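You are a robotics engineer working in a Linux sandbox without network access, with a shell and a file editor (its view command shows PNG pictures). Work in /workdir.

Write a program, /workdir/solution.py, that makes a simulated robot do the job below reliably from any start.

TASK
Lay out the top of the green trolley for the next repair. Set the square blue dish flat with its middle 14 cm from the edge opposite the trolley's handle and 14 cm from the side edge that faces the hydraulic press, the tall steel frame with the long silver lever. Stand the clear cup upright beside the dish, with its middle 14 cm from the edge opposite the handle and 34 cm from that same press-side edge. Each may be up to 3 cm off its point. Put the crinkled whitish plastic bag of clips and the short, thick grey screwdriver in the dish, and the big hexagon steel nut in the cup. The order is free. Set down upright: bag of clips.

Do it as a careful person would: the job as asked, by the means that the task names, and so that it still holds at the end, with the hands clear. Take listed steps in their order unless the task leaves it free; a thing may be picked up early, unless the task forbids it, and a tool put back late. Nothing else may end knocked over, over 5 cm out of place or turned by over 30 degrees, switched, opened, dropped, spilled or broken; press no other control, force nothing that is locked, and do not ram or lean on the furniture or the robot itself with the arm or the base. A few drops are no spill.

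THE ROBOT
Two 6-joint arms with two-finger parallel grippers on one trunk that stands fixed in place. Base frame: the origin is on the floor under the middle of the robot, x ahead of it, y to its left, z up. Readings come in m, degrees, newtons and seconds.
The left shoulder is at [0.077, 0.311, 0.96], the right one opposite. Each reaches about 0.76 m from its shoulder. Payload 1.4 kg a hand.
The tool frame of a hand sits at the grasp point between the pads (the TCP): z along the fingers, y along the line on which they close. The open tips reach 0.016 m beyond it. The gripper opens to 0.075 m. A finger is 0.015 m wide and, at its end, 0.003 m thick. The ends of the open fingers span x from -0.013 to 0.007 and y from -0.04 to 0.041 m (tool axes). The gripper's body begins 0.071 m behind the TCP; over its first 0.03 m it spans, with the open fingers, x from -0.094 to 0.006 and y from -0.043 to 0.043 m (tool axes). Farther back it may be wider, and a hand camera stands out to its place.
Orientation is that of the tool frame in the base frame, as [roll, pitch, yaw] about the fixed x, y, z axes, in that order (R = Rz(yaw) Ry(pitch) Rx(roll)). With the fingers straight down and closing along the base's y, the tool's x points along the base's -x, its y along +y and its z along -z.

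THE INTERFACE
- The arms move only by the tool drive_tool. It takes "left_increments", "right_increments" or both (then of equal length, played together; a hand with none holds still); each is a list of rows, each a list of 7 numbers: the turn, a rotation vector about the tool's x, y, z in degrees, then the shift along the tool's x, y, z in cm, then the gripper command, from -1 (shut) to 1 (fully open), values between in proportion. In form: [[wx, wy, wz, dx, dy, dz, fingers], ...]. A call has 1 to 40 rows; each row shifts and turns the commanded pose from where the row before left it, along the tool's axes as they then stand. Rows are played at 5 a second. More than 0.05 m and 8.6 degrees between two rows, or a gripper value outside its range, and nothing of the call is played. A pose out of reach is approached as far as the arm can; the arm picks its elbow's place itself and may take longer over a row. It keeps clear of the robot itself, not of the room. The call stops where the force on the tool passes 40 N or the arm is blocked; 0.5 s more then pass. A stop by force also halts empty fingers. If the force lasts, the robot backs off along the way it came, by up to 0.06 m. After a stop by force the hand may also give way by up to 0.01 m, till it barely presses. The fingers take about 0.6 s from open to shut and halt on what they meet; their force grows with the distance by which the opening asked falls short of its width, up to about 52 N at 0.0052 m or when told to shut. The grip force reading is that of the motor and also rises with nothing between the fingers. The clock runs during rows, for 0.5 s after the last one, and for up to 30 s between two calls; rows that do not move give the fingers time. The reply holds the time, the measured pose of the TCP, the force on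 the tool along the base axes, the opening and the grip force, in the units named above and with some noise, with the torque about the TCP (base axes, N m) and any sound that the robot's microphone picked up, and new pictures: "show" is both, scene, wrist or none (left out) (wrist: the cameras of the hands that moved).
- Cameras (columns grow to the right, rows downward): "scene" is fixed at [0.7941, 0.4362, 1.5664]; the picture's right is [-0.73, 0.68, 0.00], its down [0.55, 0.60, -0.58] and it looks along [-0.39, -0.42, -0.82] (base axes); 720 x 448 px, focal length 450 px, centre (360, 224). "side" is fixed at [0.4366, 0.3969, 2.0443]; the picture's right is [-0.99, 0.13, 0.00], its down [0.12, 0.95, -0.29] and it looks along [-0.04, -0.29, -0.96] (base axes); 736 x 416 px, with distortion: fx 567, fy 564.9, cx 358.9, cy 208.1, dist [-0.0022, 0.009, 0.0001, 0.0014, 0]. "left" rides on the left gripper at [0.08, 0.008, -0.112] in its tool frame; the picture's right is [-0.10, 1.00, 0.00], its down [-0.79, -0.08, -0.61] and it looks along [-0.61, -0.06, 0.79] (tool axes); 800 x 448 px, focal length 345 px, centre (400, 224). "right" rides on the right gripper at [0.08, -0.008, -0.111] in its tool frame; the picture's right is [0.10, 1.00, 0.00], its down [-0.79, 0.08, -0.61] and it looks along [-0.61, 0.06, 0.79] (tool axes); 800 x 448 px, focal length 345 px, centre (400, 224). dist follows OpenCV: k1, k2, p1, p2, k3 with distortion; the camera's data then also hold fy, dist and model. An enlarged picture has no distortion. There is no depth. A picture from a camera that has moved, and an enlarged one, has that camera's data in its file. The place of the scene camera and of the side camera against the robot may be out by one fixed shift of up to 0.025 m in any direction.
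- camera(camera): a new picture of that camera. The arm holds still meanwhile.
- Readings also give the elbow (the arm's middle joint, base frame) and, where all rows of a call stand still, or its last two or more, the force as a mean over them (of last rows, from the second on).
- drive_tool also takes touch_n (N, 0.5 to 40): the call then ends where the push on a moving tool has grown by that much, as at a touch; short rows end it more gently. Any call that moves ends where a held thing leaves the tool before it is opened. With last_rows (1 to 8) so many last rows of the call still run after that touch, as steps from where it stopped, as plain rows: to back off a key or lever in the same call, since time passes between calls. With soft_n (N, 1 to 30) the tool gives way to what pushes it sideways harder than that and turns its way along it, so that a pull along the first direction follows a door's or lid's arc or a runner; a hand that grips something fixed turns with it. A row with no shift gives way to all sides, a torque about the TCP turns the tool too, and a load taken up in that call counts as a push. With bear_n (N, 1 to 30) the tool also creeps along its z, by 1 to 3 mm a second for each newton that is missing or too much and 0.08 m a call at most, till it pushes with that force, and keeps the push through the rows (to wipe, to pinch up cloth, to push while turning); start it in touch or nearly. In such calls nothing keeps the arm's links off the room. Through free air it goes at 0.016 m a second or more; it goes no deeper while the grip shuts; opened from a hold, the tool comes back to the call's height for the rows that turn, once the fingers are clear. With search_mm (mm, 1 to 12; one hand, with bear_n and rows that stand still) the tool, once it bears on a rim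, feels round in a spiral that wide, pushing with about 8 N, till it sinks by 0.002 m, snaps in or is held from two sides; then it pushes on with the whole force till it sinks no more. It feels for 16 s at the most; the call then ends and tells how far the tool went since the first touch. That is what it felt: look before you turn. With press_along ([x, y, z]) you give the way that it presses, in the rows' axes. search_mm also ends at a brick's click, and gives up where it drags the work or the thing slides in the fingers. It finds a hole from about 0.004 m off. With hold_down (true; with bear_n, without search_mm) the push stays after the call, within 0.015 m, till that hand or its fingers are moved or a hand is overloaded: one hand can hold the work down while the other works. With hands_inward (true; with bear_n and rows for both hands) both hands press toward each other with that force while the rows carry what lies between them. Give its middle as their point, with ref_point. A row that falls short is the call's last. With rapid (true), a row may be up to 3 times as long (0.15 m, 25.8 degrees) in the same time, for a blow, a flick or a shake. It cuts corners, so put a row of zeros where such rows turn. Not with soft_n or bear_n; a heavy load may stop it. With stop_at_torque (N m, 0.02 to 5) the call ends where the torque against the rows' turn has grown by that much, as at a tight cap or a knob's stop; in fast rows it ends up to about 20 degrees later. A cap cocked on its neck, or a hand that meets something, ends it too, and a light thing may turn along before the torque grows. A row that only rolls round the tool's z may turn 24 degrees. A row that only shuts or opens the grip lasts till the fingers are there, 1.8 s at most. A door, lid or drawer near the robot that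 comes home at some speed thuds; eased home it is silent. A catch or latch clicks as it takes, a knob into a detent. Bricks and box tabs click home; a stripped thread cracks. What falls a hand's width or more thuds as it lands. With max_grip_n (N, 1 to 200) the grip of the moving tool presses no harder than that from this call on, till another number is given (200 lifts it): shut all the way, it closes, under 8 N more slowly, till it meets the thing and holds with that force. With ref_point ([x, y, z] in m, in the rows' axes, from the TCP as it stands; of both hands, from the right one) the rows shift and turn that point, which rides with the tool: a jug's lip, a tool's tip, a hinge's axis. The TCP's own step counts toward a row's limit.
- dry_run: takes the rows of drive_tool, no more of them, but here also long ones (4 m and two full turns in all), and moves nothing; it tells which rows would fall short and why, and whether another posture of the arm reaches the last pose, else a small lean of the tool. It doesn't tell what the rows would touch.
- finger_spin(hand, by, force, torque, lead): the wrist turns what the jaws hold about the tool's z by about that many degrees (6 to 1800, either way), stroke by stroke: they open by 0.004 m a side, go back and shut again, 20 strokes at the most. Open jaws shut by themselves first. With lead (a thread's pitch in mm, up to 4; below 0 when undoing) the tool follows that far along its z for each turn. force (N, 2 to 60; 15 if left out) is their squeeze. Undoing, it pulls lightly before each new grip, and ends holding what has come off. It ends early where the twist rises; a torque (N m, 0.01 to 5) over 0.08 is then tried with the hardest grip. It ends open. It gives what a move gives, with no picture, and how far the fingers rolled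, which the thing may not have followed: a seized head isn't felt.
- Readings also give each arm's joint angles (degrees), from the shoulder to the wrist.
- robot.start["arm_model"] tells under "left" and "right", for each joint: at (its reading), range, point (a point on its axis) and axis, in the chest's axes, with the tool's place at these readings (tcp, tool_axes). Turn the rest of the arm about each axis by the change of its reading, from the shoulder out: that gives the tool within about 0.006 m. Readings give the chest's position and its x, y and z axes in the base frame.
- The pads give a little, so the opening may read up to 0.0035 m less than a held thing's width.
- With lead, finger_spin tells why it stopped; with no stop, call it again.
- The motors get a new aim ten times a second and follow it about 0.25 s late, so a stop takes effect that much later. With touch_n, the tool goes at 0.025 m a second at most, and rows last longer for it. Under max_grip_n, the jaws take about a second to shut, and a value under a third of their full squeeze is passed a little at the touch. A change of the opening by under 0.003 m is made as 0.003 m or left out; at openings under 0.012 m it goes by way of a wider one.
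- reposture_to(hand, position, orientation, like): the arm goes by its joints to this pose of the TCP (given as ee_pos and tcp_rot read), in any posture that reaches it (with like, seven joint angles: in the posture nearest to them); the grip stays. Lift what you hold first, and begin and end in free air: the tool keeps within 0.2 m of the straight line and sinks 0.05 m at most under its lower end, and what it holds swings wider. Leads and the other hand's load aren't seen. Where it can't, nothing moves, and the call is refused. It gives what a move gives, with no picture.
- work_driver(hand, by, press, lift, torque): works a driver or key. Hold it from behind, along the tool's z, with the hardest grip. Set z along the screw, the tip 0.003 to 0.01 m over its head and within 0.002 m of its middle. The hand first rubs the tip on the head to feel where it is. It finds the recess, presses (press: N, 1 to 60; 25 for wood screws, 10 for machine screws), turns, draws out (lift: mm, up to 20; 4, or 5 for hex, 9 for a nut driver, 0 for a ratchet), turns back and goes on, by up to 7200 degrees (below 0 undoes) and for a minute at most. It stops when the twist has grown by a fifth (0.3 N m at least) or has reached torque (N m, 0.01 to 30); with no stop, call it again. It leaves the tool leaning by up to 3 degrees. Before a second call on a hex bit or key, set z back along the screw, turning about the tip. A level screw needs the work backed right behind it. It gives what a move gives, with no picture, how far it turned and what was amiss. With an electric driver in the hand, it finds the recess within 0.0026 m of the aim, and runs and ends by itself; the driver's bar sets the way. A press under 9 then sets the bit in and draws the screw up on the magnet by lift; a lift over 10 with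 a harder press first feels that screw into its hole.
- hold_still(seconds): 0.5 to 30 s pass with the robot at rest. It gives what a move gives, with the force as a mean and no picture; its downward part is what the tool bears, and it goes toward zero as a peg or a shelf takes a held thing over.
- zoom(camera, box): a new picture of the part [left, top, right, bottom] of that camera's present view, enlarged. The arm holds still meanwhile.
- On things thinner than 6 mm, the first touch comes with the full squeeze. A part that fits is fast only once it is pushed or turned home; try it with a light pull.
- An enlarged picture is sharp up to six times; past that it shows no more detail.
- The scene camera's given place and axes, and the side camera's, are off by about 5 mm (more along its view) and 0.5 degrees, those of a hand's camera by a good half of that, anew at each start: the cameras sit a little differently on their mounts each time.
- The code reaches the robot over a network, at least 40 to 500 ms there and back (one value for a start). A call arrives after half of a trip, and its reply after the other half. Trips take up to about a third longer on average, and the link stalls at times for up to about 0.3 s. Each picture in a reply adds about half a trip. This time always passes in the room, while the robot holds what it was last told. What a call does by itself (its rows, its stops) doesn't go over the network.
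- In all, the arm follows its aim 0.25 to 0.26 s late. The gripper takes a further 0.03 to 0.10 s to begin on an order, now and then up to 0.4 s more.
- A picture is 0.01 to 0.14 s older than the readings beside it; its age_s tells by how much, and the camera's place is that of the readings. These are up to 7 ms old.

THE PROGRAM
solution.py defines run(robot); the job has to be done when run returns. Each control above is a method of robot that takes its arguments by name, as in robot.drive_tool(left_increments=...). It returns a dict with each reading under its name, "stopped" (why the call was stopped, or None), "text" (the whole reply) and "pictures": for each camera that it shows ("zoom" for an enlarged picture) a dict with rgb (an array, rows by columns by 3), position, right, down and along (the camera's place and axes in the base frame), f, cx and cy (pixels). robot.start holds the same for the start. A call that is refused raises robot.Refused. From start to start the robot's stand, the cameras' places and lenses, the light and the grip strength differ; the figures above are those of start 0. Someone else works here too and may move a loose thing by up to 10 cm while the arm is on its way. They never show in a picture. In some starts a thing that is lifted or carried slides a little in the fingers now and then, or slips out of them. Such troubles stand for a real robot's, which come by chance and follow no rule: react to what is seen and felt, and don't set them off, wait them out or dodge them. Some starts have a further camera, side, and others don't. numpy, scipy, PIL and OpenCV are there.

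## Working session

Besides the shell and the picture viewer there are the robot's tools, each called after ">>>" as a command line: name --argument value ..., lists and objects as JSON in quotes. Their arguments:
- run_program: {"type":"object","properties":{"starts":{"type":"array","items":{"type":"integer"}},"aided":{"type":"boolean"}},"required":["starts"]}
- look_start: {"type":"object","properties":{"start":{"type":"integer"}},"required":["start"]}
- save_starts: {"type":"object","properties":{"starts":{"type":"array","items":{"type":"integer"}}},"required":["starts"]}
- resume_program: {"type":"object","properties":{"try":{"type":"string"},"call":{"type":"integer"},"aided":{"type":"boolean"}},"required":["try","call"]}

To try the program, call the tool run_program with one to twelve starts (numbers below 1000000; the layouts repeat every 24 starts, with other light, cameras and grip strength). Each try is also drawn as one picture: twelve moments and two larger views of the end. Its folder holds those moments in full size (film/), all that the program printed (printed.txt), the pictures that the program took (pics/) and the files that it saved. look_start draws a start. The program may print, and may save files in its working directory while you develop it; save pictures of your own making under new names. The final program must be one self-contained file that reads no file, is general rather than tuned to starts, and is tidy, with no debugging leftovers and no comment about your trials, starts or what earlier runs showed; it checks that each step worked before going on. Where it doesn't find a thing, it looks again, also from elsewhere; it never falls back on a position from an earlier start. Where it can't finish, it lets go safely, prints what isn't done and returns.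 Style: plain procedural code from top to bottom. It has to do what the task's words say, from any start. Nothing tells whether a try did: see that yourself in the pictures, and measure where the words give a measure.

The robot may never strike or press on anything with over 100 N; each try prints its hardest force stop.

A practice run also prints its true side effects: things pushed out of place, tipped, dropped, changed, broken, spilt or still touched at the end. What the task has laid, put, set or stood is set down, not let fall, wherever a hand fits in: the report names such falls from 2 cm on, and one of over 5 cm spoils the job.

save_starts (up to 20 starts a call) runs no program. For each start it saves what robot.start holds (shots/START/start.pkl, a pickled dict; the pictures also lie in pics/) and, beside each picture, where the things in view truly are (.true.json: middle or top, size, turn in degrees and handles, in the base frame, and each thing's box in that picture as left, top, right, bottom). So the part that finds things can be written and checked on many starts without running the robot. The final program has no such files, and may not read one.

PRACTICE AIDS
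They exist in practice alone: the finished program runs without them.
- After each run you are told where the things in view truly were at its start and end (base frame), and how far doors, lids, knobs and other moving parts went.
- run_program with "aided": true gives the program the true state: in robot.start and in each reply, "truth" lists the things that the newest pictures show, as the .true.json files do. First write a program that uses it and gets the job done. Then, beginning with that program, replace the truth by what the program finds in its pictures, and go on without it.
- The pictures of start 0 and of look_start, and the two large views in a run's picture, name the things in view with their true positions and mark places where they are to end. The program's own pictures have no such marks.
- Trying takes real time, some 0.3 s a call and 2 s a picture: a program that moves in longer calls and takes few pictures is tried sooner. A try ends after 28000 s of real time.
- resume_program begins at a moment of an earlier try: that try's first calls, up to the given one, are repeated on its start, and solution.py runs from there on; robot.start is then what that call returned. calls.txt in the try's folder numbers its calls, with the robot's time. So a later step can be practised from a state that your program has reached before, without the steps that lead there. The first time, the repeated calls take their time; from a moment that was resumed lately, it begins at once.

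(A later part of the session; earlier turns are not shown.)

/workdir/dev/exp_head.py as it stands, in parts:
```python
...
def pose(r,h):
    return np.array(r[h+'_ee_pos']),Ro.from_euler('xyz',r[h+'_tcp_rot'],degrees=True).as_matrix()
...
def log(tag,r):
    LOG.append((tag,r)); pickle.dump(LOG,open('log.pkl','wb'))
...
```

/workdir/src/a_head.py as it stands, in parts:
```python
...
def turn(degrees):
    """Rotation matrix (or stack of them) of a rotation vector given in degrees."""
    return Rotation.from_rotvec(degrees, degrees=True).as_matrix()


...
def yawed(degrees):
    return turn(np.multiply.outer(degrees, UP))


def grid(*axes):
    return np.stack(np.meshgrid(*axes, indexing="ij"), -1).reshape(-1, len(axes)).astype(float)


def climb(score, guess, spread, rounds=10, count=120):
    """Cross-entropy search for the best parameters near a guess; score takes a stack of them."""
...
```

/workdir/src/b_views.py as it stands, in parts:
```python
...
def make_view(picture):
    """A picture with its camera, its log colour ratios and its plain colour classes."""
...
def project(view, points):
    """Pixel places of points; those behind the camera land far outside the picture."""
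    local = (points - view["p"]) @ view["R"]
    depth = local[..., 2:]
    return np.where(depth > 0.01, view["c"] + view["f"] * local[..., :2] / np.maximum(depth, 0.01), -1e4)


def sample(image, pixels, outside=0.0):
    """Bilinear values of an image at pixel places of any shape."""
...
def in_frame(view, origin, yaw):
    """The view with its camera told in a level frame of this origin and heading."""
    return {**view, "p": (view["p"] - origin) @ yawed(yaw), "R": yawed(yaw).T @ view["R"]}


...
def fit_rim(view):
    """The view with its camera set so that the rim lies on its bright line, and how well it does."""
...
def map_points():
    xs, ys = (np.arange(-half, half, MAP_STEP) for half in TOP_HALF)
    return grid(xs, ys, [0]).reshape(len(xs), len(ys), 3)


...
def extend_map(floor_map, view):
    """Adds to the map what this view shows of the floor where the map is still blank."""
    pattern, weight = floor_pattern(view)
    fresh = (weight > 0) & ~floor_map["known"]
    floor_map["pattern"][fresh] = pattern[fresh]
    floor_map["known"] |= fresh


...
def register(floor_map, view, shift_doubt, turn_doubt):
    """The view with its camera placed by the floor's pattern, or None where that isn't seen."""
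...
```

```bash
cd /workdir; cat > src/c_shapes.py <<'E'
# ---------------------------------------------------------------- shapes

def box_ring(x0, x1, y0, y1, z):
    return np.array([[x0, y0, z], [x1, y0, z], [x1, y1, z], [x0, y1, z]])


def round_ring(rx, ry, z, corners=24):
    angles = np.arange(corners) * 2 * np.pi / corners
    return np.c_[rx * np.cos(angles), ry * np.sin(angles), np.full(corners, z)]


def rod(stations, height):
    """Rings along x, from (x, radius) pairs, about an axis at this height."""
    return np.array([round_ring(r, r, x, 12)[:, [2, 0, 1]] + height * UP for x, r in stations])


def skin(rings, step):
    """Points about one step apart on the surface that joins a stack of rings."""
    points = []
    for low, high in zip(rings[:-1], rings[1:]):
        for ring in np.linspace(low, high, 2 + int(np.linalg.norm(high - low, axis=1).max() / step)):
            for a, b in zip(ring, np.roll(ring, -1, 0)):
                points.append(np.linspace(a, b, 1 + int(np.linalg.norm(b - a) / step), endpoint=False))
    return np.vstack(points)


def bag_rings():
    levels = np.array([-1, -0.9, -0.7, -0.4, 0, 0.4, 0.7, 0.9, 1])
    widths = np.maximum(1 - np.abs(levels) ** 2.2, 0.05) ** (1 / 2.2)
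    return np.array([round_ring(0.067 * w, 0.0255 * w ** 0.7, 0.051 * (1 + z)) for z, w in zip(levels, widths)])


def on_its_side(rings, middle, half_width):
    return (rings - middle * UP) @ turn([90, 0, 0]).T + half_width * UP


# Each shape is a list of convex parts, each part a stack of rings; z = 0 is what it rests on.
DISH_HALF, DISH_HEIGHT, DISH_FLOOR = 0.1, 0.025, 0.003
CUP_FOOT, CUP_MOUTH, CUP_HEIGHT = 0.036, 0.042, 0.1
NUT_RADIUS, NUT_HEIGHT = 0.0165, 0.027
SHAPES = {
    "dish": [np.array([box_ring(-0.099, 0.099, -0.099, 0.099, z) for z in (0, DISH_HEIGHT)])],
    "cup": [np.array([round_ring(CUP_FOOT, CUP_FOOT, 0), round_ring(CUP_MOUTH, CUP_MOUTH, CUP_HEIGHT)])],
    "bag": [bag_rings()],
    "screwdriver": [rod([(-0.0725, 0.014), (-0.064, 0.0205), (-0.012, 0.0205), (0.028, 0.016), (0.0325, 0.01)], 0.018),
                    rod([(0.0325, 0.0025), (0.0725, 0.0025)], 0.018)],
    "nut": [np.array([round_ring(r, r, z, 6) for r, z in
                      ((NUT_RADIUS, 0), (NUT_RADIUS, NUT_HEIGHT), (0.008, NUT_HEIGHT))])],
    "carton": [np.array([box_ring(-0.065, 0.065, -0.031, 0.031, z) for z in (0, 0.09)])],
}
SKINS = {name: np.vstack([skin(part, 0.003) for part in parts]) for name, parts in SHAPES.items()}


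def placed(points, place):
    """Points of a shape at a place (x, y, z, heading), or at each of a stack of places."""
    place = np.asarray(place, float)
    return points @ np.swapaxes(yawed(place[..., 3]), -1, -2) + place[..., None, :3]


def hand_parts(gap):
    """The fingers, the body, the wrist and the camera on its stalk, in the tool frame."""
    sections = [(0.016, -0.007, 0, 0.003), (-0.011, -0.030, 0, 0.008), (-0.034, -0.049, 0.001, 0.017),
                (-0.047, -0.067, 0.002, 0.024), (-0.058, -0.094, 0.003, 0.031), (-0.072, -0.094, 0.003, 0.031)]
    fingers = [np.array([box_ring(back, 0.007, side * (gap / 2 + inner), side * (gap / 2 + outer), z)
                         for z, back, inner, outer in sections]) for side in (-1, 1)]
    body = np.array([box_ring(-0.094, 0.007, -0.044, 0.044, z) for z in (-0.063, -0.095)])
    wrist = np.array([round_ring(r, r, z, 12) - [0.044, 0, 0] for r, z in ((0.033, -0.095), (0.045, -0.25))])
    camera = rod([(-0.01, 0.008), (0.065, 0.008), (0.07, 0.022), (0.102, 0.022)], -0.124)
    return fingers + [body, wrist, camera]


E
cat > src/d_find.py <<'E'
# ---------------------------------------------------------------- finding the things

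def silhouette(view, parts, grow=0):
    """Mask of what these convex point sets cover in the view."""
    mask = np.zeros(view["light"].shape, np.uint8)
    for points in parts:
        pixels = project(view, points.reshape(-1, 3))
        pixels = pixels[pixels[:, 0] > -1e4]
        if len(pixels) > 2:
            cv2.fillConvexPoly(mask, cv2.convexHull(np.int32(np.clip(pixels, -9e3, 9e3).round())), 1)
    return cv2.dilate(mask, np.ones((2 * grow + 1,) * 2)) > 0


def thing_parts(thing):
    return [placed(part.reshape(-1, 3), thing["place"]) for part in SHAPES[thing["shape"]]]


def walls(half_x, half_y, height, place):
    foot = placed(box_ring(-half_x, half_x, -half_y, half_y, 0), place)
    return [np.array([a, b, a + height * UP, b + height * UP]) for a, b in zip(foot, np.roll(foot, 1, 0))]


def add_colours(view, robot_parts):
    """Adds to a placed view how blue, yellow and pale its pixels are, and where the robot hides the top."""
    def ramp(value, width):
        return np.clip(0.5 + value / width, 0, 1)

    _, g_b, light = view["paint"]
    view["blue"] = ramp(view["g_r"] - view["g_b"] - 0.4, 0.3)
    view["yellow"] = ramp(view["g_b"] - 1.0, 0.4)
    view["lit"] = ramp(view["light"] - light + 1.15, 0.3)
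    view["pale"] = ramp(0.68 * g_b - view["g_b"], 0.4 * g_b) * (1 - view["blue"])
    view["hidden"] = silhouette(view, robot_parts, 4)
    inside = [box_ring(-TOP_HALF[0], TOP_HALF[0], -TOP_HALF[1], TOP_HALF[1], z) for z in (0, RIM_HEIGHT)]
    cells = np.vstack([skin(np.array(inside), 0.02), grid(*(np.linspace(-h, h, 20) for h in TOP_HALF), [0])])
    view["over top"] = silhouette(view, [cells])
    return view


def evidence(view, name, others):
    """Per pixel, from 1 (the colour of this thing) through 0 (no telling) to -1 (bare background)."""
    rim = silhouette(view, walls(*TOP_HALF, RIM_HEIGHT, [0, 0, 0, 0]))
    if name == "dish":
        says = view["blue"] * view["over top"] - (1 - view["blue"]) * (1 - view["pale"]) * (1 - view["yellow"]) * ~rim
    elif name == "carton":
        says = view["yellow"] - (1 - view["yellow"]) * (1 - view["pale"]) * view["lit"] * ~rim
    else:
        if "dish" in others:
            rim |= silhouette(view, walls(DISH_HALF, DISH_HALF, DISH_HEIGHT, others["dish"]["place"]))
        says = (view["pale"] * view["lit"] - (1 - view["pale"]) * (1 - view["yellow"]) * ~rim) * view["over top"]
        known = [part for other, thing in others.items() if other not in (name, "dish")
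                 for part in thing_parts(thing)]
        says = np.where(silhouette(view, known, 2), np.minimum(says, 0), says)
    return np.float32(says * ~view["hidden"])


def outline(view, shape, place):
    """Points of a shape that make its outline in the view, and the way outward at each (pixels a metre)."""
    points, outward = [np.zeros((0, 3))], [np.zeros((0, 2))]
    for part in SHAPES[shape]:
        corners = part.reshape(-1, 3)
        pixels = project(view, placed(corners, place))
        if (pixels[:, 0] <= -1e4).any():
            continue
        hull = cv2.convexHull(np.float32(pixels), returnPoints=False).ravel()
        scale = view["f"] / ((place[:3] - view["p"]) @ view["R"][:, 2])
        lengths = np.r_[0, np.linalg.norm(pixels[np.roll(hull, -1)] - pixels[hull], axis=1).cumsum()]
        stops = np.arange(0, lengths[-1], max(0.004 * scale, lengths[-1] / 120))
        k = np.searchsorted(lengths, stops, "right") - 1
        a, b = hull[k], np.roll(hull, -1)[k]
        share = ((stops - lengths[k]) / np.diff(lengths)[k])[:, None]
        points.append(corners[a] * (1 - share) + corners[b] * share)
        outward.append((pixels[b] - pixels[a])[:, ::-1] * [1, -1] / np.diff(lengths)[k, None] * scale)
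    return np.vstack(points), np.vstack(outward)


def cup_mouth(view, places):
    """How well a thin bright ring, the cup's mouth, shows at each place."""
    step = max(0.003, 2.2 * np.linalg.norm(view["p"] - places[0, :3]) / view["f"])
    inner, on, outer = (project(view, placed(round_ring(r, r, CUP_HEIGHT, 36), places))
                        for r in CUP_MOUTH - 0.001 + np.array([-step, 0, step]))
    shine = view["light"] - view["g_b"]
    ridge = sample(shine, on) - np.maximum(sample(shine, inner), sample(shine, outer))
    return (np.clip(ridge / 0.15, -0.3, 1) * sample(~view["hidden"], on)).mean(-1)


def nut_face(view, places, says):
    """How well a bright ring round a dark hole, the nut's upper face, shows at each place."""
    hole, face, off = (project(view, placed(round_ring(r, r, NUT_HEIGHT, 6), places))
                       for r in (0.0035, 0.0135, 0.02))
    flats = project(view, placed(round_ring(0.0115, 0.0115, NUT_HEIGHT, 12)[1::2], places))
    beyond = project(view, placed(round_ring(0.017, 0.017, NUT_HEIGHT, 12)[1::2], places))
    ring = np.concatenate([face, flats], -2)
    depth = sample(view["light"], ring) - sample(view["light"], hole).mean(-1, keepdims=True)
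    bright = sample(says, ring)
    edge = bright.mean(-1) - sample(says, np.concatenate([off, beyond], -2)).mean(-1)
    return (np.clip(depth / 1.2, 0, 1) * np.maximum(bright, 0)).mean(-1) + 0.15 * edge


def rest_height(places, others):
    """The height of what lies under each place: the top's floor or the dish's."""
    if "dish" not in others:
        return np.zeros(len(places))
    dish = others["dish"]["place"]
    return DISH_FLOOR * (np.abs((places[:, :3] - dish[:3]) @ yawed(dish[3]))[:, :2].max(1) < DISH_HALF)


def fit_thing(views, name, shape, others, around=None):
    """The place where a shape best matches the views, anywhere on the top or around an earlier place."""
    says = [evidence(view, name, others) for view in views]
    body = SHAPES[shape][0].reshape(-1, 3)
    middle = (body.min(0) + body.max(0)) / 2
    spots = SKINS[shape][np.random.default_rng(0).choice(len(SKINS[shape]), 60)]
    spots = middle + (spots - middle) * np.linspace(0.6, 1, 60)[:, None]
    period = {"dish": 90, "cup": 1, "nut": 60, "screwdriver": 360}.get(shape, 180)
    step = {"cup": 0.003, "nut": 0.003}.get(shape, 0.01)
    headings = [0] if shape in ("cup", "nut") else np.arange(0, period, 15)
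    cells = grid(*(np.arange(-half + 0.01, half, step) for half in TOP_HALF))
    if around is not None:
        cells = cells[np.linalg.norm(cells - around[:2], axis=1) < 0.13]
    floors = {key: value for key, value in others.items() if key != name}

    def full(trials):
        return np.c_[trials[:, :2], rest_height(np.c_[trials[:, :2], 0 * trials[:, 0]], floors), trials[:, 2]]

    def rough(trials):
        places = full(trials)
        if shape == "nut":
            return sum(nut_face(view, places, image) for view, image in zip(views, says))
        points = placed(spots, places)
        return sum(sample(image, project(view, points)).mean(-1) + (2 * cup_mouth(view, places) if shape == "cup" else 0)
                   for view, image in zip(views, says))

    def close(trials, outlines, reaches):
        places, marks = full(trials), []
        for view, image, (points, outward) in zip(views, says, outlines):
            if shape == "nut":
                marks.append(nut_face(view, places, image))
            elif len(points):
                pixels = project(view, placed(points, places))
                edge = np.mean([sample(image, pixels - r * outward) - sample(image, pixels + r * outward)
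                                for r in reaches], (0, 2)) / 2
                marks.append(0.5 * edge + cup_mouth(view, places) if shape == "cup" else edge)
            else:
                marks.append(np.zeros(len(places)))
        return np.array(marks)

    trials = np.vstack([np.c_[cells, np.full(len(cells), heading)] for heading in headings])
    values = np.concatenate([rough(chunk) for chunk in np.array_split(trials, 1 + len(trials) // 5000)])
    starts = [trials[values.argmax()]]
    if shape == "screwdriver":
        along = 0.04 * np.array([np.cos(np.radians(starts[0][2])), np.sin(np.radians(starts[0][2]))])
        starts.append(starts[0] + [*-along, 180])
    weights = np.array([1 / np.sqrt(np.linalg.norm(view["p"] - [*starts[0][:2], 0.04])) for view in views])
    fits = []
    for best in starts:
        for reaches, spread in (((0.002, 0.005, 0.01), step * 0.6), ((0.0015, 0.003), 0.002)):
            outlines = [outline(view, shape, full(best[None])[0]) for view in views]
            best, value = climb(lambda t: weights @ close(t, outlines, reaches), best,
                                [spread, spread, 20 if shape == "nut" else 0 if shape == "cup" else spread * 1200], 7, 80)
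        fits.append((value, best, close(best[None], outlines, reaches)[:, 0]))
    _, best, marks = max(fits, key=lambda fit: fit[0])
    return {"shape": shape, "place": full(best[None])[0], "marks": marks}


E
cat > dev/t_find.py <<'E'
import pickle,time,sys,glob
exec(''.join(open(f'src/{n}.py').read() for n in ('a_head','b_views','c_shapes','d_find')))
sys.path.insert(0,'dev')
from exp_head import pose
np.set_printoptions(precision=1,suppress=True,linewidth=220)
NM={'dish':'weight tray','cup':'mixing cup','bag':'bag of clips','screwdriver':'stubby screwdriver','nut':'nut','carton':'open carton'}
def overlay(v,things):
    im=np.zeros((448,800,3),np.uint8); r=v['rgb'].astype(np.uint8).copy(); r[v['hidden']]//=2; im[:r.shape[0],:r.shape[1]]=r
    for n,t in things.items():
        for P in thing_parts(t):
            u=project(v,P)
            if u.min()>-5000: cv2.polylines(im,[cv2.convexHull(np.int32(u*16))],True,(255,0,255),1,cv2.LINE_AA,4)
    return im
ims=[]
for f in sorted(glob.glob('runs/005*/log.pkl')):
    L=pickle.load(open(f,'rb')); s=L[0][1]
    c0=np.array([t for t in s['truth'] if t['name']=='tool trolley top tray'][0]['top'])
    V=[fit_rim(in_frame(make_view(L[k][1]['pictures']['zoom']),c0,0))[0] for k in (1,2)]
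    fm={'pattern':np.zeros(map_points().shape[:2],np.float32),'known':np.zeros(map_points().shape[:2],bool)}
    extend_map(fm,V[1]); V[0]=register(fm,V[0],0.01,0.7); extend_map(fm,V[0])
    V=[add_colours(v,[]) for v in V]
    v=in_frame(make_view(s['pictures']['right']),c0,0); w=register(fm,v,0.012,4)
    p,R=pose(s,'right'); p=p-c0; dR=w['R']@v['R'].T; pt=w['p']+dR@(p-v['p'])
    V.append(add_colours(w,[q.reshape(-1,3)@(dR@R).T+pt for q in hand_parts(0.075)[:3]]))
    V=[V[i] for i in eval(sys.argv[1])]
    things={}; print(f)
    for n in ('dish','carton','cup','nut','bag','screwdriver','bag'):
        t0=time.time(); things[n]=t=fit_thing(V,n,n,things)
        tr=[x for x in s['truth'] if x['name']==NM[n] and 'centre' in x]
        if tr: print('   %-12s'%n,(t['place'][:2]+c0[:2]-tr[0]['centre'][:2])*1000,'yaw %.1f'%t['place'][3],np.round(t['marks']*100),'%.1fs'%(time.time()-t0))
    ims+= [overlay(v,things) for v in V]
cv2.imwrite('dev/t.png',np.vstack([np.hstack(ims[i:i+2]) for i in (1,4,16)])[...,::-1]) if len(ims)>17 else 0
E
python3 dev/t_find.py "[0,1,2]"
```

```text
runs/005_start0/log.pklTraceback (most recent call last):
  File "/workdir/dev/t_find.py", line 28, in <module>
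    t0=time.time(); things[n]=t=fit_thing(V,n,n,things)
                                ~~~~~~~~~^^^^^^^^^^^^^^
  File "<string>", line 484, in fit_thing
  File "<string>", line 396, in outline
IndexError: index 6 is out of bounds for axis 0 with size 6
```

View /workdir/dev/t.png

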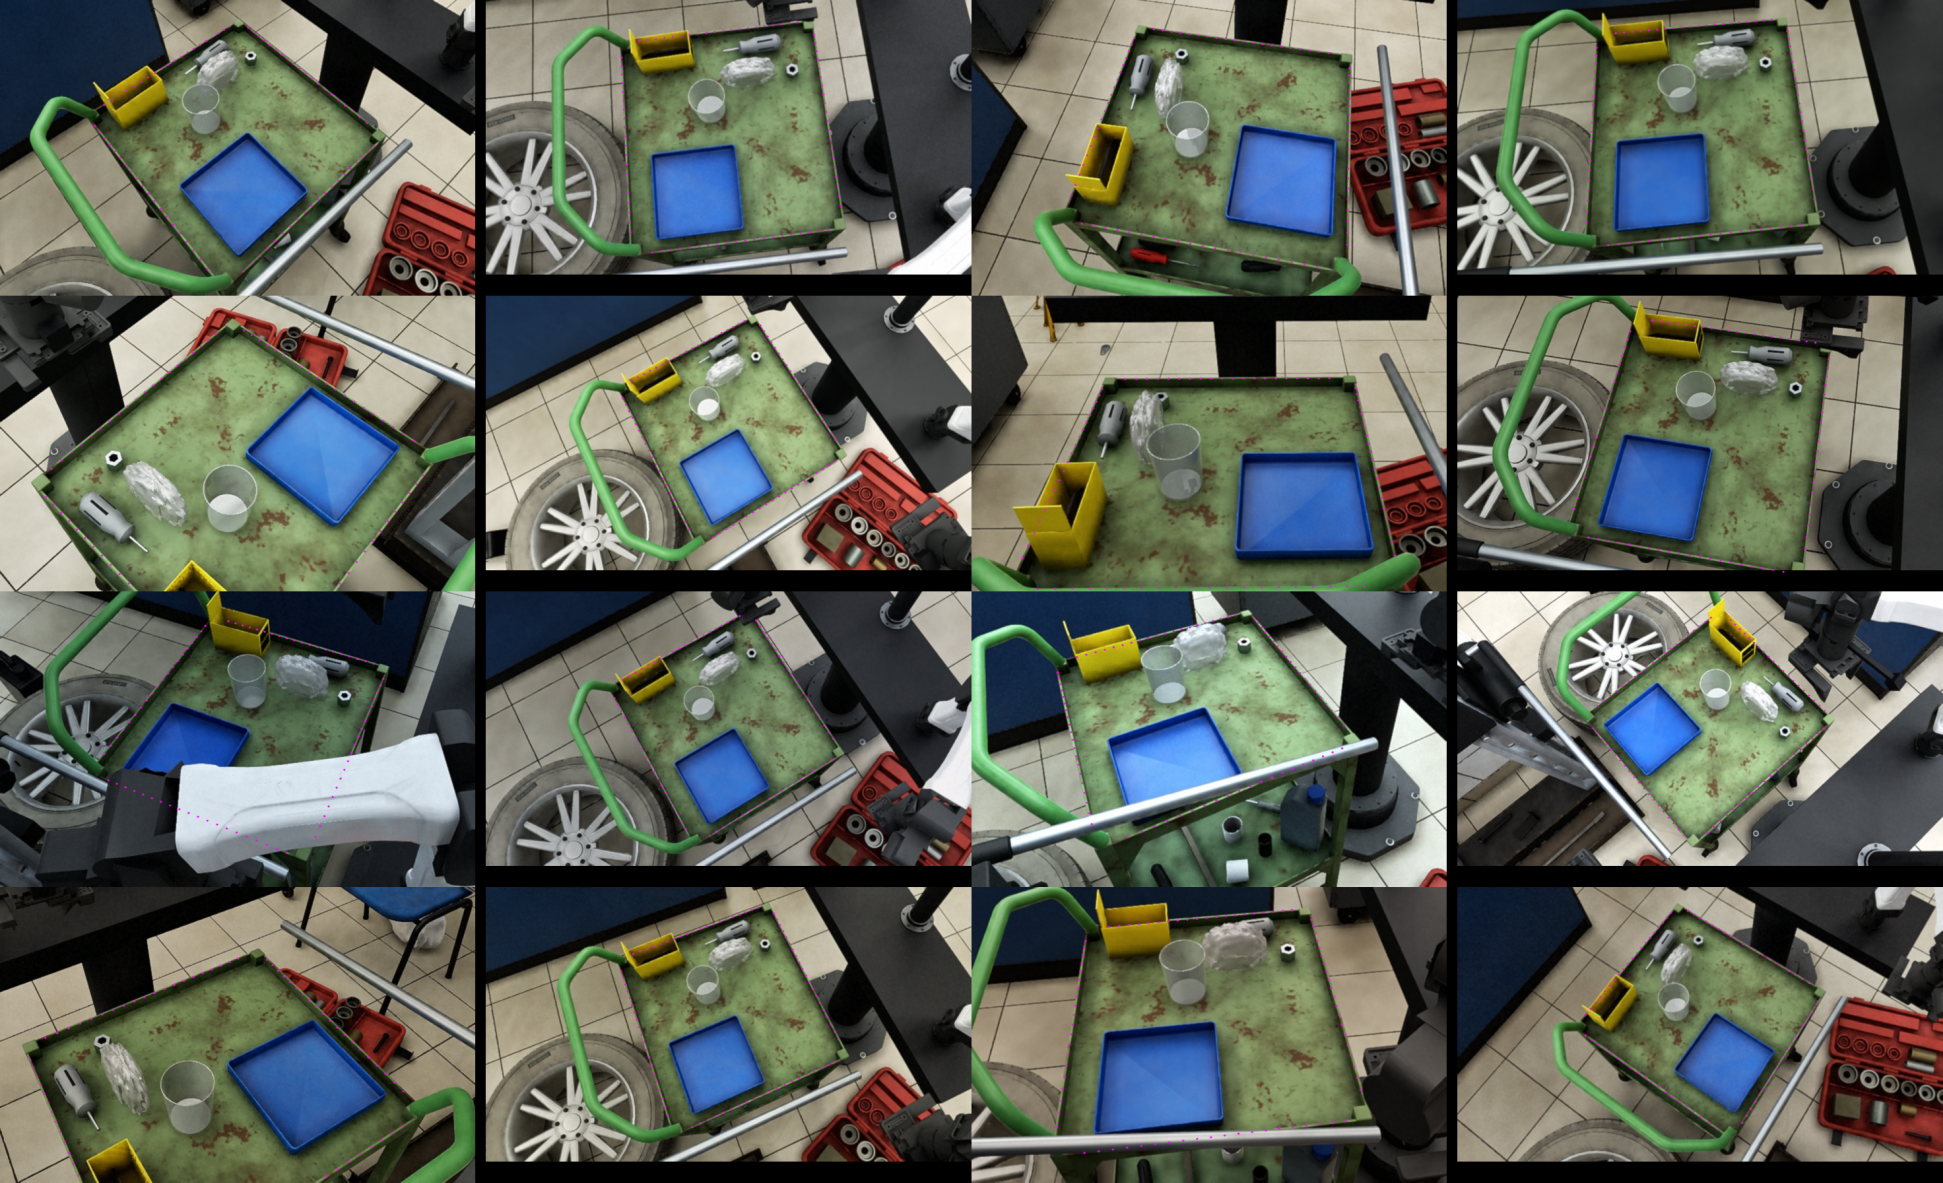

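```bash
cd /workdir && ls -R src dev | head -60 && cat src/a_head.py src/b_views.py
```

```text
dev:
col.py
exp_head.py
fing.py
kin.py
m1.png
m2.png
m3.png
mont.py
prof.py
rect.py
reg.pkl
t.png
t_dims.py
t_find.py
t_off.py
t_reg.py
t_rim.py
tile.py

src:
a_head.py
b_views.py
c_shapes.py
d_find.py
import itertools

import cv2
import numpy as np
from scipy.optimize import least_squares
from scipy.spatial.transform import Rotation

# The trolley frame has its origin in the middle of the top's floor, x toward the handle and z up.
TOP_HALF = np.array([0.2415, 0.2615])   # to the middle of the rim
TOP_HEIGHT = 0.725
RIM_HEIGHT = 0.022
MAP_STEP = 0.0015
UP = np.array([0.0, 0.0, 1.0])


# ---------------------------------------------------------------- geometry

def turn(degrees):
    """Rotation matrix (or stack of them) of a rotation vector given in degrees."""
    return Rotation.from_rotvec(degrees, degrees=True).as_matrix()


def turn_of(matrix):
    return Rotation.from_matrix(matrix).as_rotvec(degrees=True)


def yawed(degrees):
    return turn(np.multiply.outer(degrees, UP))


def grid(*axes):
    return np.stack(np.meshgrid(*axes, indexing="ij"), -1).reshape(-1, len(axes)).astype(float)


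def climb(score, guess, spread, rounds=10, count=120):
    """Cross-entropy search for the best parameters near a guess; score takes a stack of them."""
    random = np.random.default_rng(0)
    best, spread = np.array(guess, float), np.array(spread, float)
    middle = best
    for _ in range(rounds):
        trials = np.vstack([best, middle, middle + spread * random.standard_normal((count, len(best)))])
        values = score(trials)
        elite = trials[np.argsort(-values)[:count // 8]]
        best, middle = elite[0], elite.mean(0)
        spread = 0.35 * spread + 0.65 * elite.std(0)
    return best, values.max()


# ---------------------------------------------------------------- pictures

def make_view(picture):
    """A picture with its camera, its log colour ratios and its plain colour classes."""
    rgb = cv2.GaussianBlur(picture["rgb"].astype(np.float32), (0, 0), 0.7)
    red, green, blue = np.moveaxis(np.log(rgb + 6), -1, 0)
    axes = np.array([picture["right"], picture["down"], picture["along"]], float).T
    view = {"rgb": rgb, "p": np.array(picture["position"], float), "R": turn(turn_of(axes)),
            "f": picture["f"], "c": np.array([picture["cx"], picture["cy"]]) - 0.5,
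            "light": green, "g_r": green - red, "g_b": green - blue}
    paint = (view["g_b"] > 0.22) & (view["g_r"] > 0) & (view["g_r"] < 0.28) & (green > np.log(70))
    view["paint"] = [np.median(view[key][paint]) if paint.sum() > 300 else usual
                     for key, usual in (("g_r", 0.12), ("g_b", 0.39), ("light", 5.0))]
    view["green"] = paint
    return view


def project(view, points):
    """Pixel places of points; those behind the camera land far outside the picture."""
    local = (points - view["p"]) @ view["R"]
    depth = local[..., 2:]
    return np.where(depth > 0.01, view["c"] + view["f"] * local[..., :2] / np.maximum(depth, 0.01), -1e4)


def sample(image, pixels, outside=0.0):
    """Bilinear values of an image at pixel places of any shape."""
    flat = np.clip(pixels, -1e4, 1e4).reshape(-1, 2).astype(np.float32)
    padded = np.resize(flat, (-(-len(flat) // 1024), 1024, 2))
    values = cv2.remap(image.astype(np.float32, copy=False), padded, None, cv2.INTER_LINEAR,
                       borderValue=outside)
    return values.reshape(-1)[:len(flat)].reshape(pixels.shape[:-1])


def moved_view(view, change):
    """The view with its camera shifted (m) and turned (degrees) by six numbers."""
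    return {**view, "p": view["p"] + change[:3], "R": turn(change[3:]) @ view["R"]}


def in_frame(view, origin, yaw):
    """The view with its camera told in a level frame of this origin and heading."""
    return {**view, "p": (view["p"] - origin) @ yawed(yaw), "R": yawed(yaw).T @ view["R"]}


# ---------------------------------------------------------------- the trolley

def rim_points(offset, height):
    """Points along the four sides of the top, this far outside the rim's middle."""
    along = np.linspace(-0.85, 0.85, 40)[:, None]
    sides = [axis * (TOP_HALF + offset) * sign + axis[::-1] * TOP_HALF * along
             for axis in np.eye(2) for sign in (-1, 1)]
    return np.dstack([sides, np.full((4, 40), height)])


def find_trolley(view):
    """Rough origin and heading of the green top in the base frame, from one picture."""
    step = 0.006
    xs, ys = np.arange(-0.2, 1.3, step), np.arange(-0.75, 0.75, step)
    pixels = project(view, grid(xs, ys, [TOP_HEIGHT + RIM_HEIGHT])).reshape(len(xs), len(ys), 2)
    blue = (view["g_b"] < -0.2) & (view["g_r"] > 0.25) & (view["light"] > np.log(75))
    top = sample(view["green"] + 0.6 * blue - 0.4, pixels)
    handle = sample((view["g_r"] > view["paint"][0] + 0.17) & (view["g_b"] > view["paint"][1])
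                    & (view["light"] > np.log(80)), project(view, grid(xs, ys, [TOP_HEIGHT + 0.16])))
    handle = handle.reshape(top.shape)
    cells = grid(np.arange(-70, 71), np.arange(-70, 71)) * step
    found = []
    for yaw in np.arange(-90, 90, 3):
        beyond = (np.abs(cells @ yawed(yaw)[:2, :2]) - TOP_HALF).max(1).reshape(141, 141)
        fit = cv2.filter2D(top, -1, np.float32(beyond < 0) - np.float32((beyond >= 0) & (beyond < 0.04)),
                           borderType=cv2.BORDER_CONSTANT)
        i, j = np.unravel_index(fit.argmax(), fit.shape)
        found.append((fit.max(), xs[i], ys[j], yaw))
    _, x, y, yaw = max(found)
    sides = []
    for quarter in (0, 90, 180, 270):
        local = (grid(xs, ys) - [x, y]) @ yawed(yaw + quarter)[:2, :2]
        beside = (local[:, 0] > 0.27) & (local[:, 0] < 0.45) & (np.abs(local[:, 1]) < 0.2)
        sides.append(handle.ravel()[beside].sum())
    return np.array([x, y, TOP_HEIGHT]), (yaw + 90 * np.argmax(sides) + 180) % 360 - 180, max(sides)


def fit_rim(view):
    """The view with its camera set so that the rim lies on its bright line, and how well it does."""
    greenness = view["rgb"] @ np.float32([-0.5, 1, -0.5])
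    greenness = np.clip(greenness / np.median(greenness[view["green"]]), 0, 1.5)
    middle = rim_points(0, RIM_HEIGHT)
    outward = project(view, rim_points(0.002, RIM_HEIGHT)) - project(view, middle)
    outward /= np.linalg.norm(outward, axis=-1, keepdims=True) + 1e-9
    pixel = np.linalg.norm(view["p"]) / view["f"]
    toward = view["p"] / np.linalg.norm(view["p"])

    def seen(trial):
        """Shift x, y, shift along the view and a turn about the trolley's middle."""
        shift = trial[:, None, :3] * [1, 1, 0] + trial[:, None, 2:3] * toward
        return (middle.reshape(-1, 3) @ turn(trial[:, 3:]).transpose(0, 2, 1) + shift)

    def contrast(trial, image, reach):
        pixels = project(view, seen(trial)).reshape(-1, 4, 40, 2)
        on, out, inner = (sample(image, pixels + k * reach * outward, np.nan) for k in (0, 1, -1))
        ridge = np.clip(on - out, -0.3, 0.4) + np.clip(on - inner, -0.3, 0.3)
        return np.nan_to_num(ridge).mean((1, 2)) - 0.004 * (trial[:, 3:5] ** 2).sum(1)

    soft = cv2.GaussianBlur(greenness, (0, 0), 0.002 / pixel)
    shifts = np.arange(-0.036, 0.037, 0.004)
    trials = grid(shifts, shifts, np.arange(-0.04, 0.041, 0.02), [0], [0], np.arange(-3, 3.1, 1))
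    values = contrast(trials, soft, 0.007 / pixel)
    fits = [climb(lambda t: contrast(t, greenness, 0.004 / pixel), start,
                  [0.002, 0.002, 0.01, 0.3, 0.3, 0.5], 16) for start in trials[np.argsort(-values)[:6]]]
    best, quality = max(fits, key=lambda fit: fit[1])
    back = turn(best[3:])
    shift = best[:3] * [1, 1, 0] + best[2] * toward
    return {**view, "p": (view["p"] - shift) @ back, "R": back.T @ view["R"]}, quality


# ---------------------------------------------------------------- the map of the top's floor

def map_points():
    xs, ys = (np.arange(-half, half, MAP_STEP) for half in TOP_HALF)
    return grid(xs, ys, [0]).reshape(len(xs), len(ys), 3)


def floor_pattern(view):
    """The rust and stains on the floor, laid out on the map, and the weight of each cell."""
    points = map_points()
    pixels = project(view, points)
    g_r, g_b, light = view["paint"]
    floor = ((view["g_b"] > 0.62 * g_b) & (view["g_b"] < 2.1 * g_b) & (view["g_r"] < g_r + 0.17)
             & (view["light"] > light - 1.2))
    floor = cv2.erode(cv2.morphologyEx(np.uint8(floor), cv2.MORPH_CLOSE, np.ones((3, 3))), np.ones((5, 5)))
    at_rim = points + (view["p"] - points) * RIM_HEIGHT / max(view["p"][2], 0.04)
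    clear = (np.maximum(np.abs(at_rim), np.abs(points))[..., :2] < TOP_HALF - 0.012).all(-1)
    ray = np.linalg.norm(points - view["p"], axis=-1)
    blur = ray * ray / view["p"][2] / view["f"]
    valid = np.float32((sample(floor, pixels) > 0.99) & clear & (blur < 0.008))
    stains = view["g_r"] + 0.5 * view["light"]
    sharp, soft = (sample(cv2.GaussianBlur(stains, (0, 0), s), pixels) for s in (0.5, 1.8))
    flat = np.where(blur < 0.0007, soft, sharp) * valid
    near, wide = (cv2.GaussianBlur(flat, (0, 0), s) / (cv2.GaussianBlur(valid, (0, 0), s) + 1e-4)
                  for s in (0.8, 6))
    return np.float32(np.tanh((near - wide) / 0.12) * valid), np.float32(valid / (blur + 0.001) ** 2)


def extend_map(floor_map, view):
    """Adds to the map what this view shows of the floor where the map is still blank."""
    pattern, weight = floor_pattern(view)
    fresh = (weight > 0) & ~floor_map["known"]
    floor_map["pattern"][fresh] = pattern[fresh]
    floor_map["known"] |= fresh


def match_floor(floor_map, view, reach):
    """Places on the map of patches of the view's floor, with the pixels where they are seen."""
    pattern, weight = floor_pattern(view)
    points, half, cells = map_points(), 14, int(reach / MAP_STEP)
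    known = np.pad(floor_map["pattern"], cells + half)
    known = known + np.float32(np.random.default_rng(0).normal(0, 0.01, known.shape))
    pattern, usable = np.pad(pattern, half), np.pad(weight > 0, half)
    share = cv2.blur(np.float32(weight > 0), (2 * half + 1,) * 2, borderType=cv2.BORDER_CONSTANT)
    stride = 7 if (share > 0.6).sum() < 15000 else 12
    places, pixels = [], []
    for i, j in np.argwhere(share[::stride, ::stride] > 0.6) * stride:
        patch = pattern[i:i + 2 * half + 1, j:j + 2 * half + 1]
        area = known[i:i + 2 * (half + cells) + 1, j:j + 2 * (half + cells) + 1]
        likeness = cv2.matchTemplate(area, patch, cv2.TM_CCOEFF_NORMED)
        a, b = np.unravel_index(likeness.argmax(), likeness.shape)
        if likeness[a, b] < 0.55 or min(a, b) == 0 or max(a, b) == 2 * cells:
            continue
        fine = [(v[2] - v[0]) / (4 * v[1] - 2 * v[0] - 2 * v[2] + 1e-9)
                for v in (likeness[a - 1:a + 2, b], likeness[a, b - 1:b + 2])]
        places.append(points[i, j] + MAP_STEP * np.array([a + fine[0] - cells, b + fine[1] - cells, 0]))
        pixels.append(project(view, points[i, j]))
    return np.reshape(places, (-1, 3)), np.reshape(pixels, (-1, 2))


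def floor_misfit(view, places, pixels):
    """How far the rays of these pixels meet the floor from where the map has them."""
    rays = np.c_[(pixels - view["c"]) / view["f"], np.ones(len(pixels))] @ view["R"].T
    hits = view["p"] + rays * (view["p"][2] / np.maximum(-rays[:, 2:], 1e-3))
    return (hits - places)[:, :2]


def register(floor_map, view, shift_doubt, turn_doubt):
    """The view with its camera placed by the floor's pattern, or None where that isn't seen."""
    doubt = np.repeat([shift_doubt, turn_doubt], 3)
    change = np.zeros(6)
    wide = min(0.09, 2.5 * shift_doubt + 2.5 * np.radians(turn_doubt) * np.linalg.norm(view["p"]))
    for reach in (wide, 0.012, 0.006):
        places, pixels = match_floor(floor_map, moved_view(view, change), reach)
        if len(places) < 8:
            return None
        if reach == wide:
            start = floor_misfit(view, places, pixels) + places[:, :2]
            _, agree = cv2.estimateAffine2D(start, places[:, :2].copy(), ransacReprojThreshold=0.006)
            if agree is None or agree.sum() < 6:
                return None
            places, pixels = places[agree.ravel() > 0], pixels[agree.ravel() > 0]
        blur = 0.0005 + 0.0005 * ((places - view["p"]) ** 2).sum(1, keepdims=True) / view["p"][2] * 345 / view["f"]

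        def misfit(trial):
            return np.r_[(floor_misfit(moved_view(view, trial), places, pixels) / blur).ravel(), trial / doubt]

        change = least_squares(misfit, change, x_scale=doubt, loss="soft_l1", f_scale=1.5).x
    good = np.linalg.norm(misfit(change)[:-6].reshape(-1, 2), axis=1) < 2
    if good.sum() < 10 or good.mean() < 0.6:
        return None
    return {**moved_view(view, change), "matches": int(good.sum()), "share": good.mean()}
```

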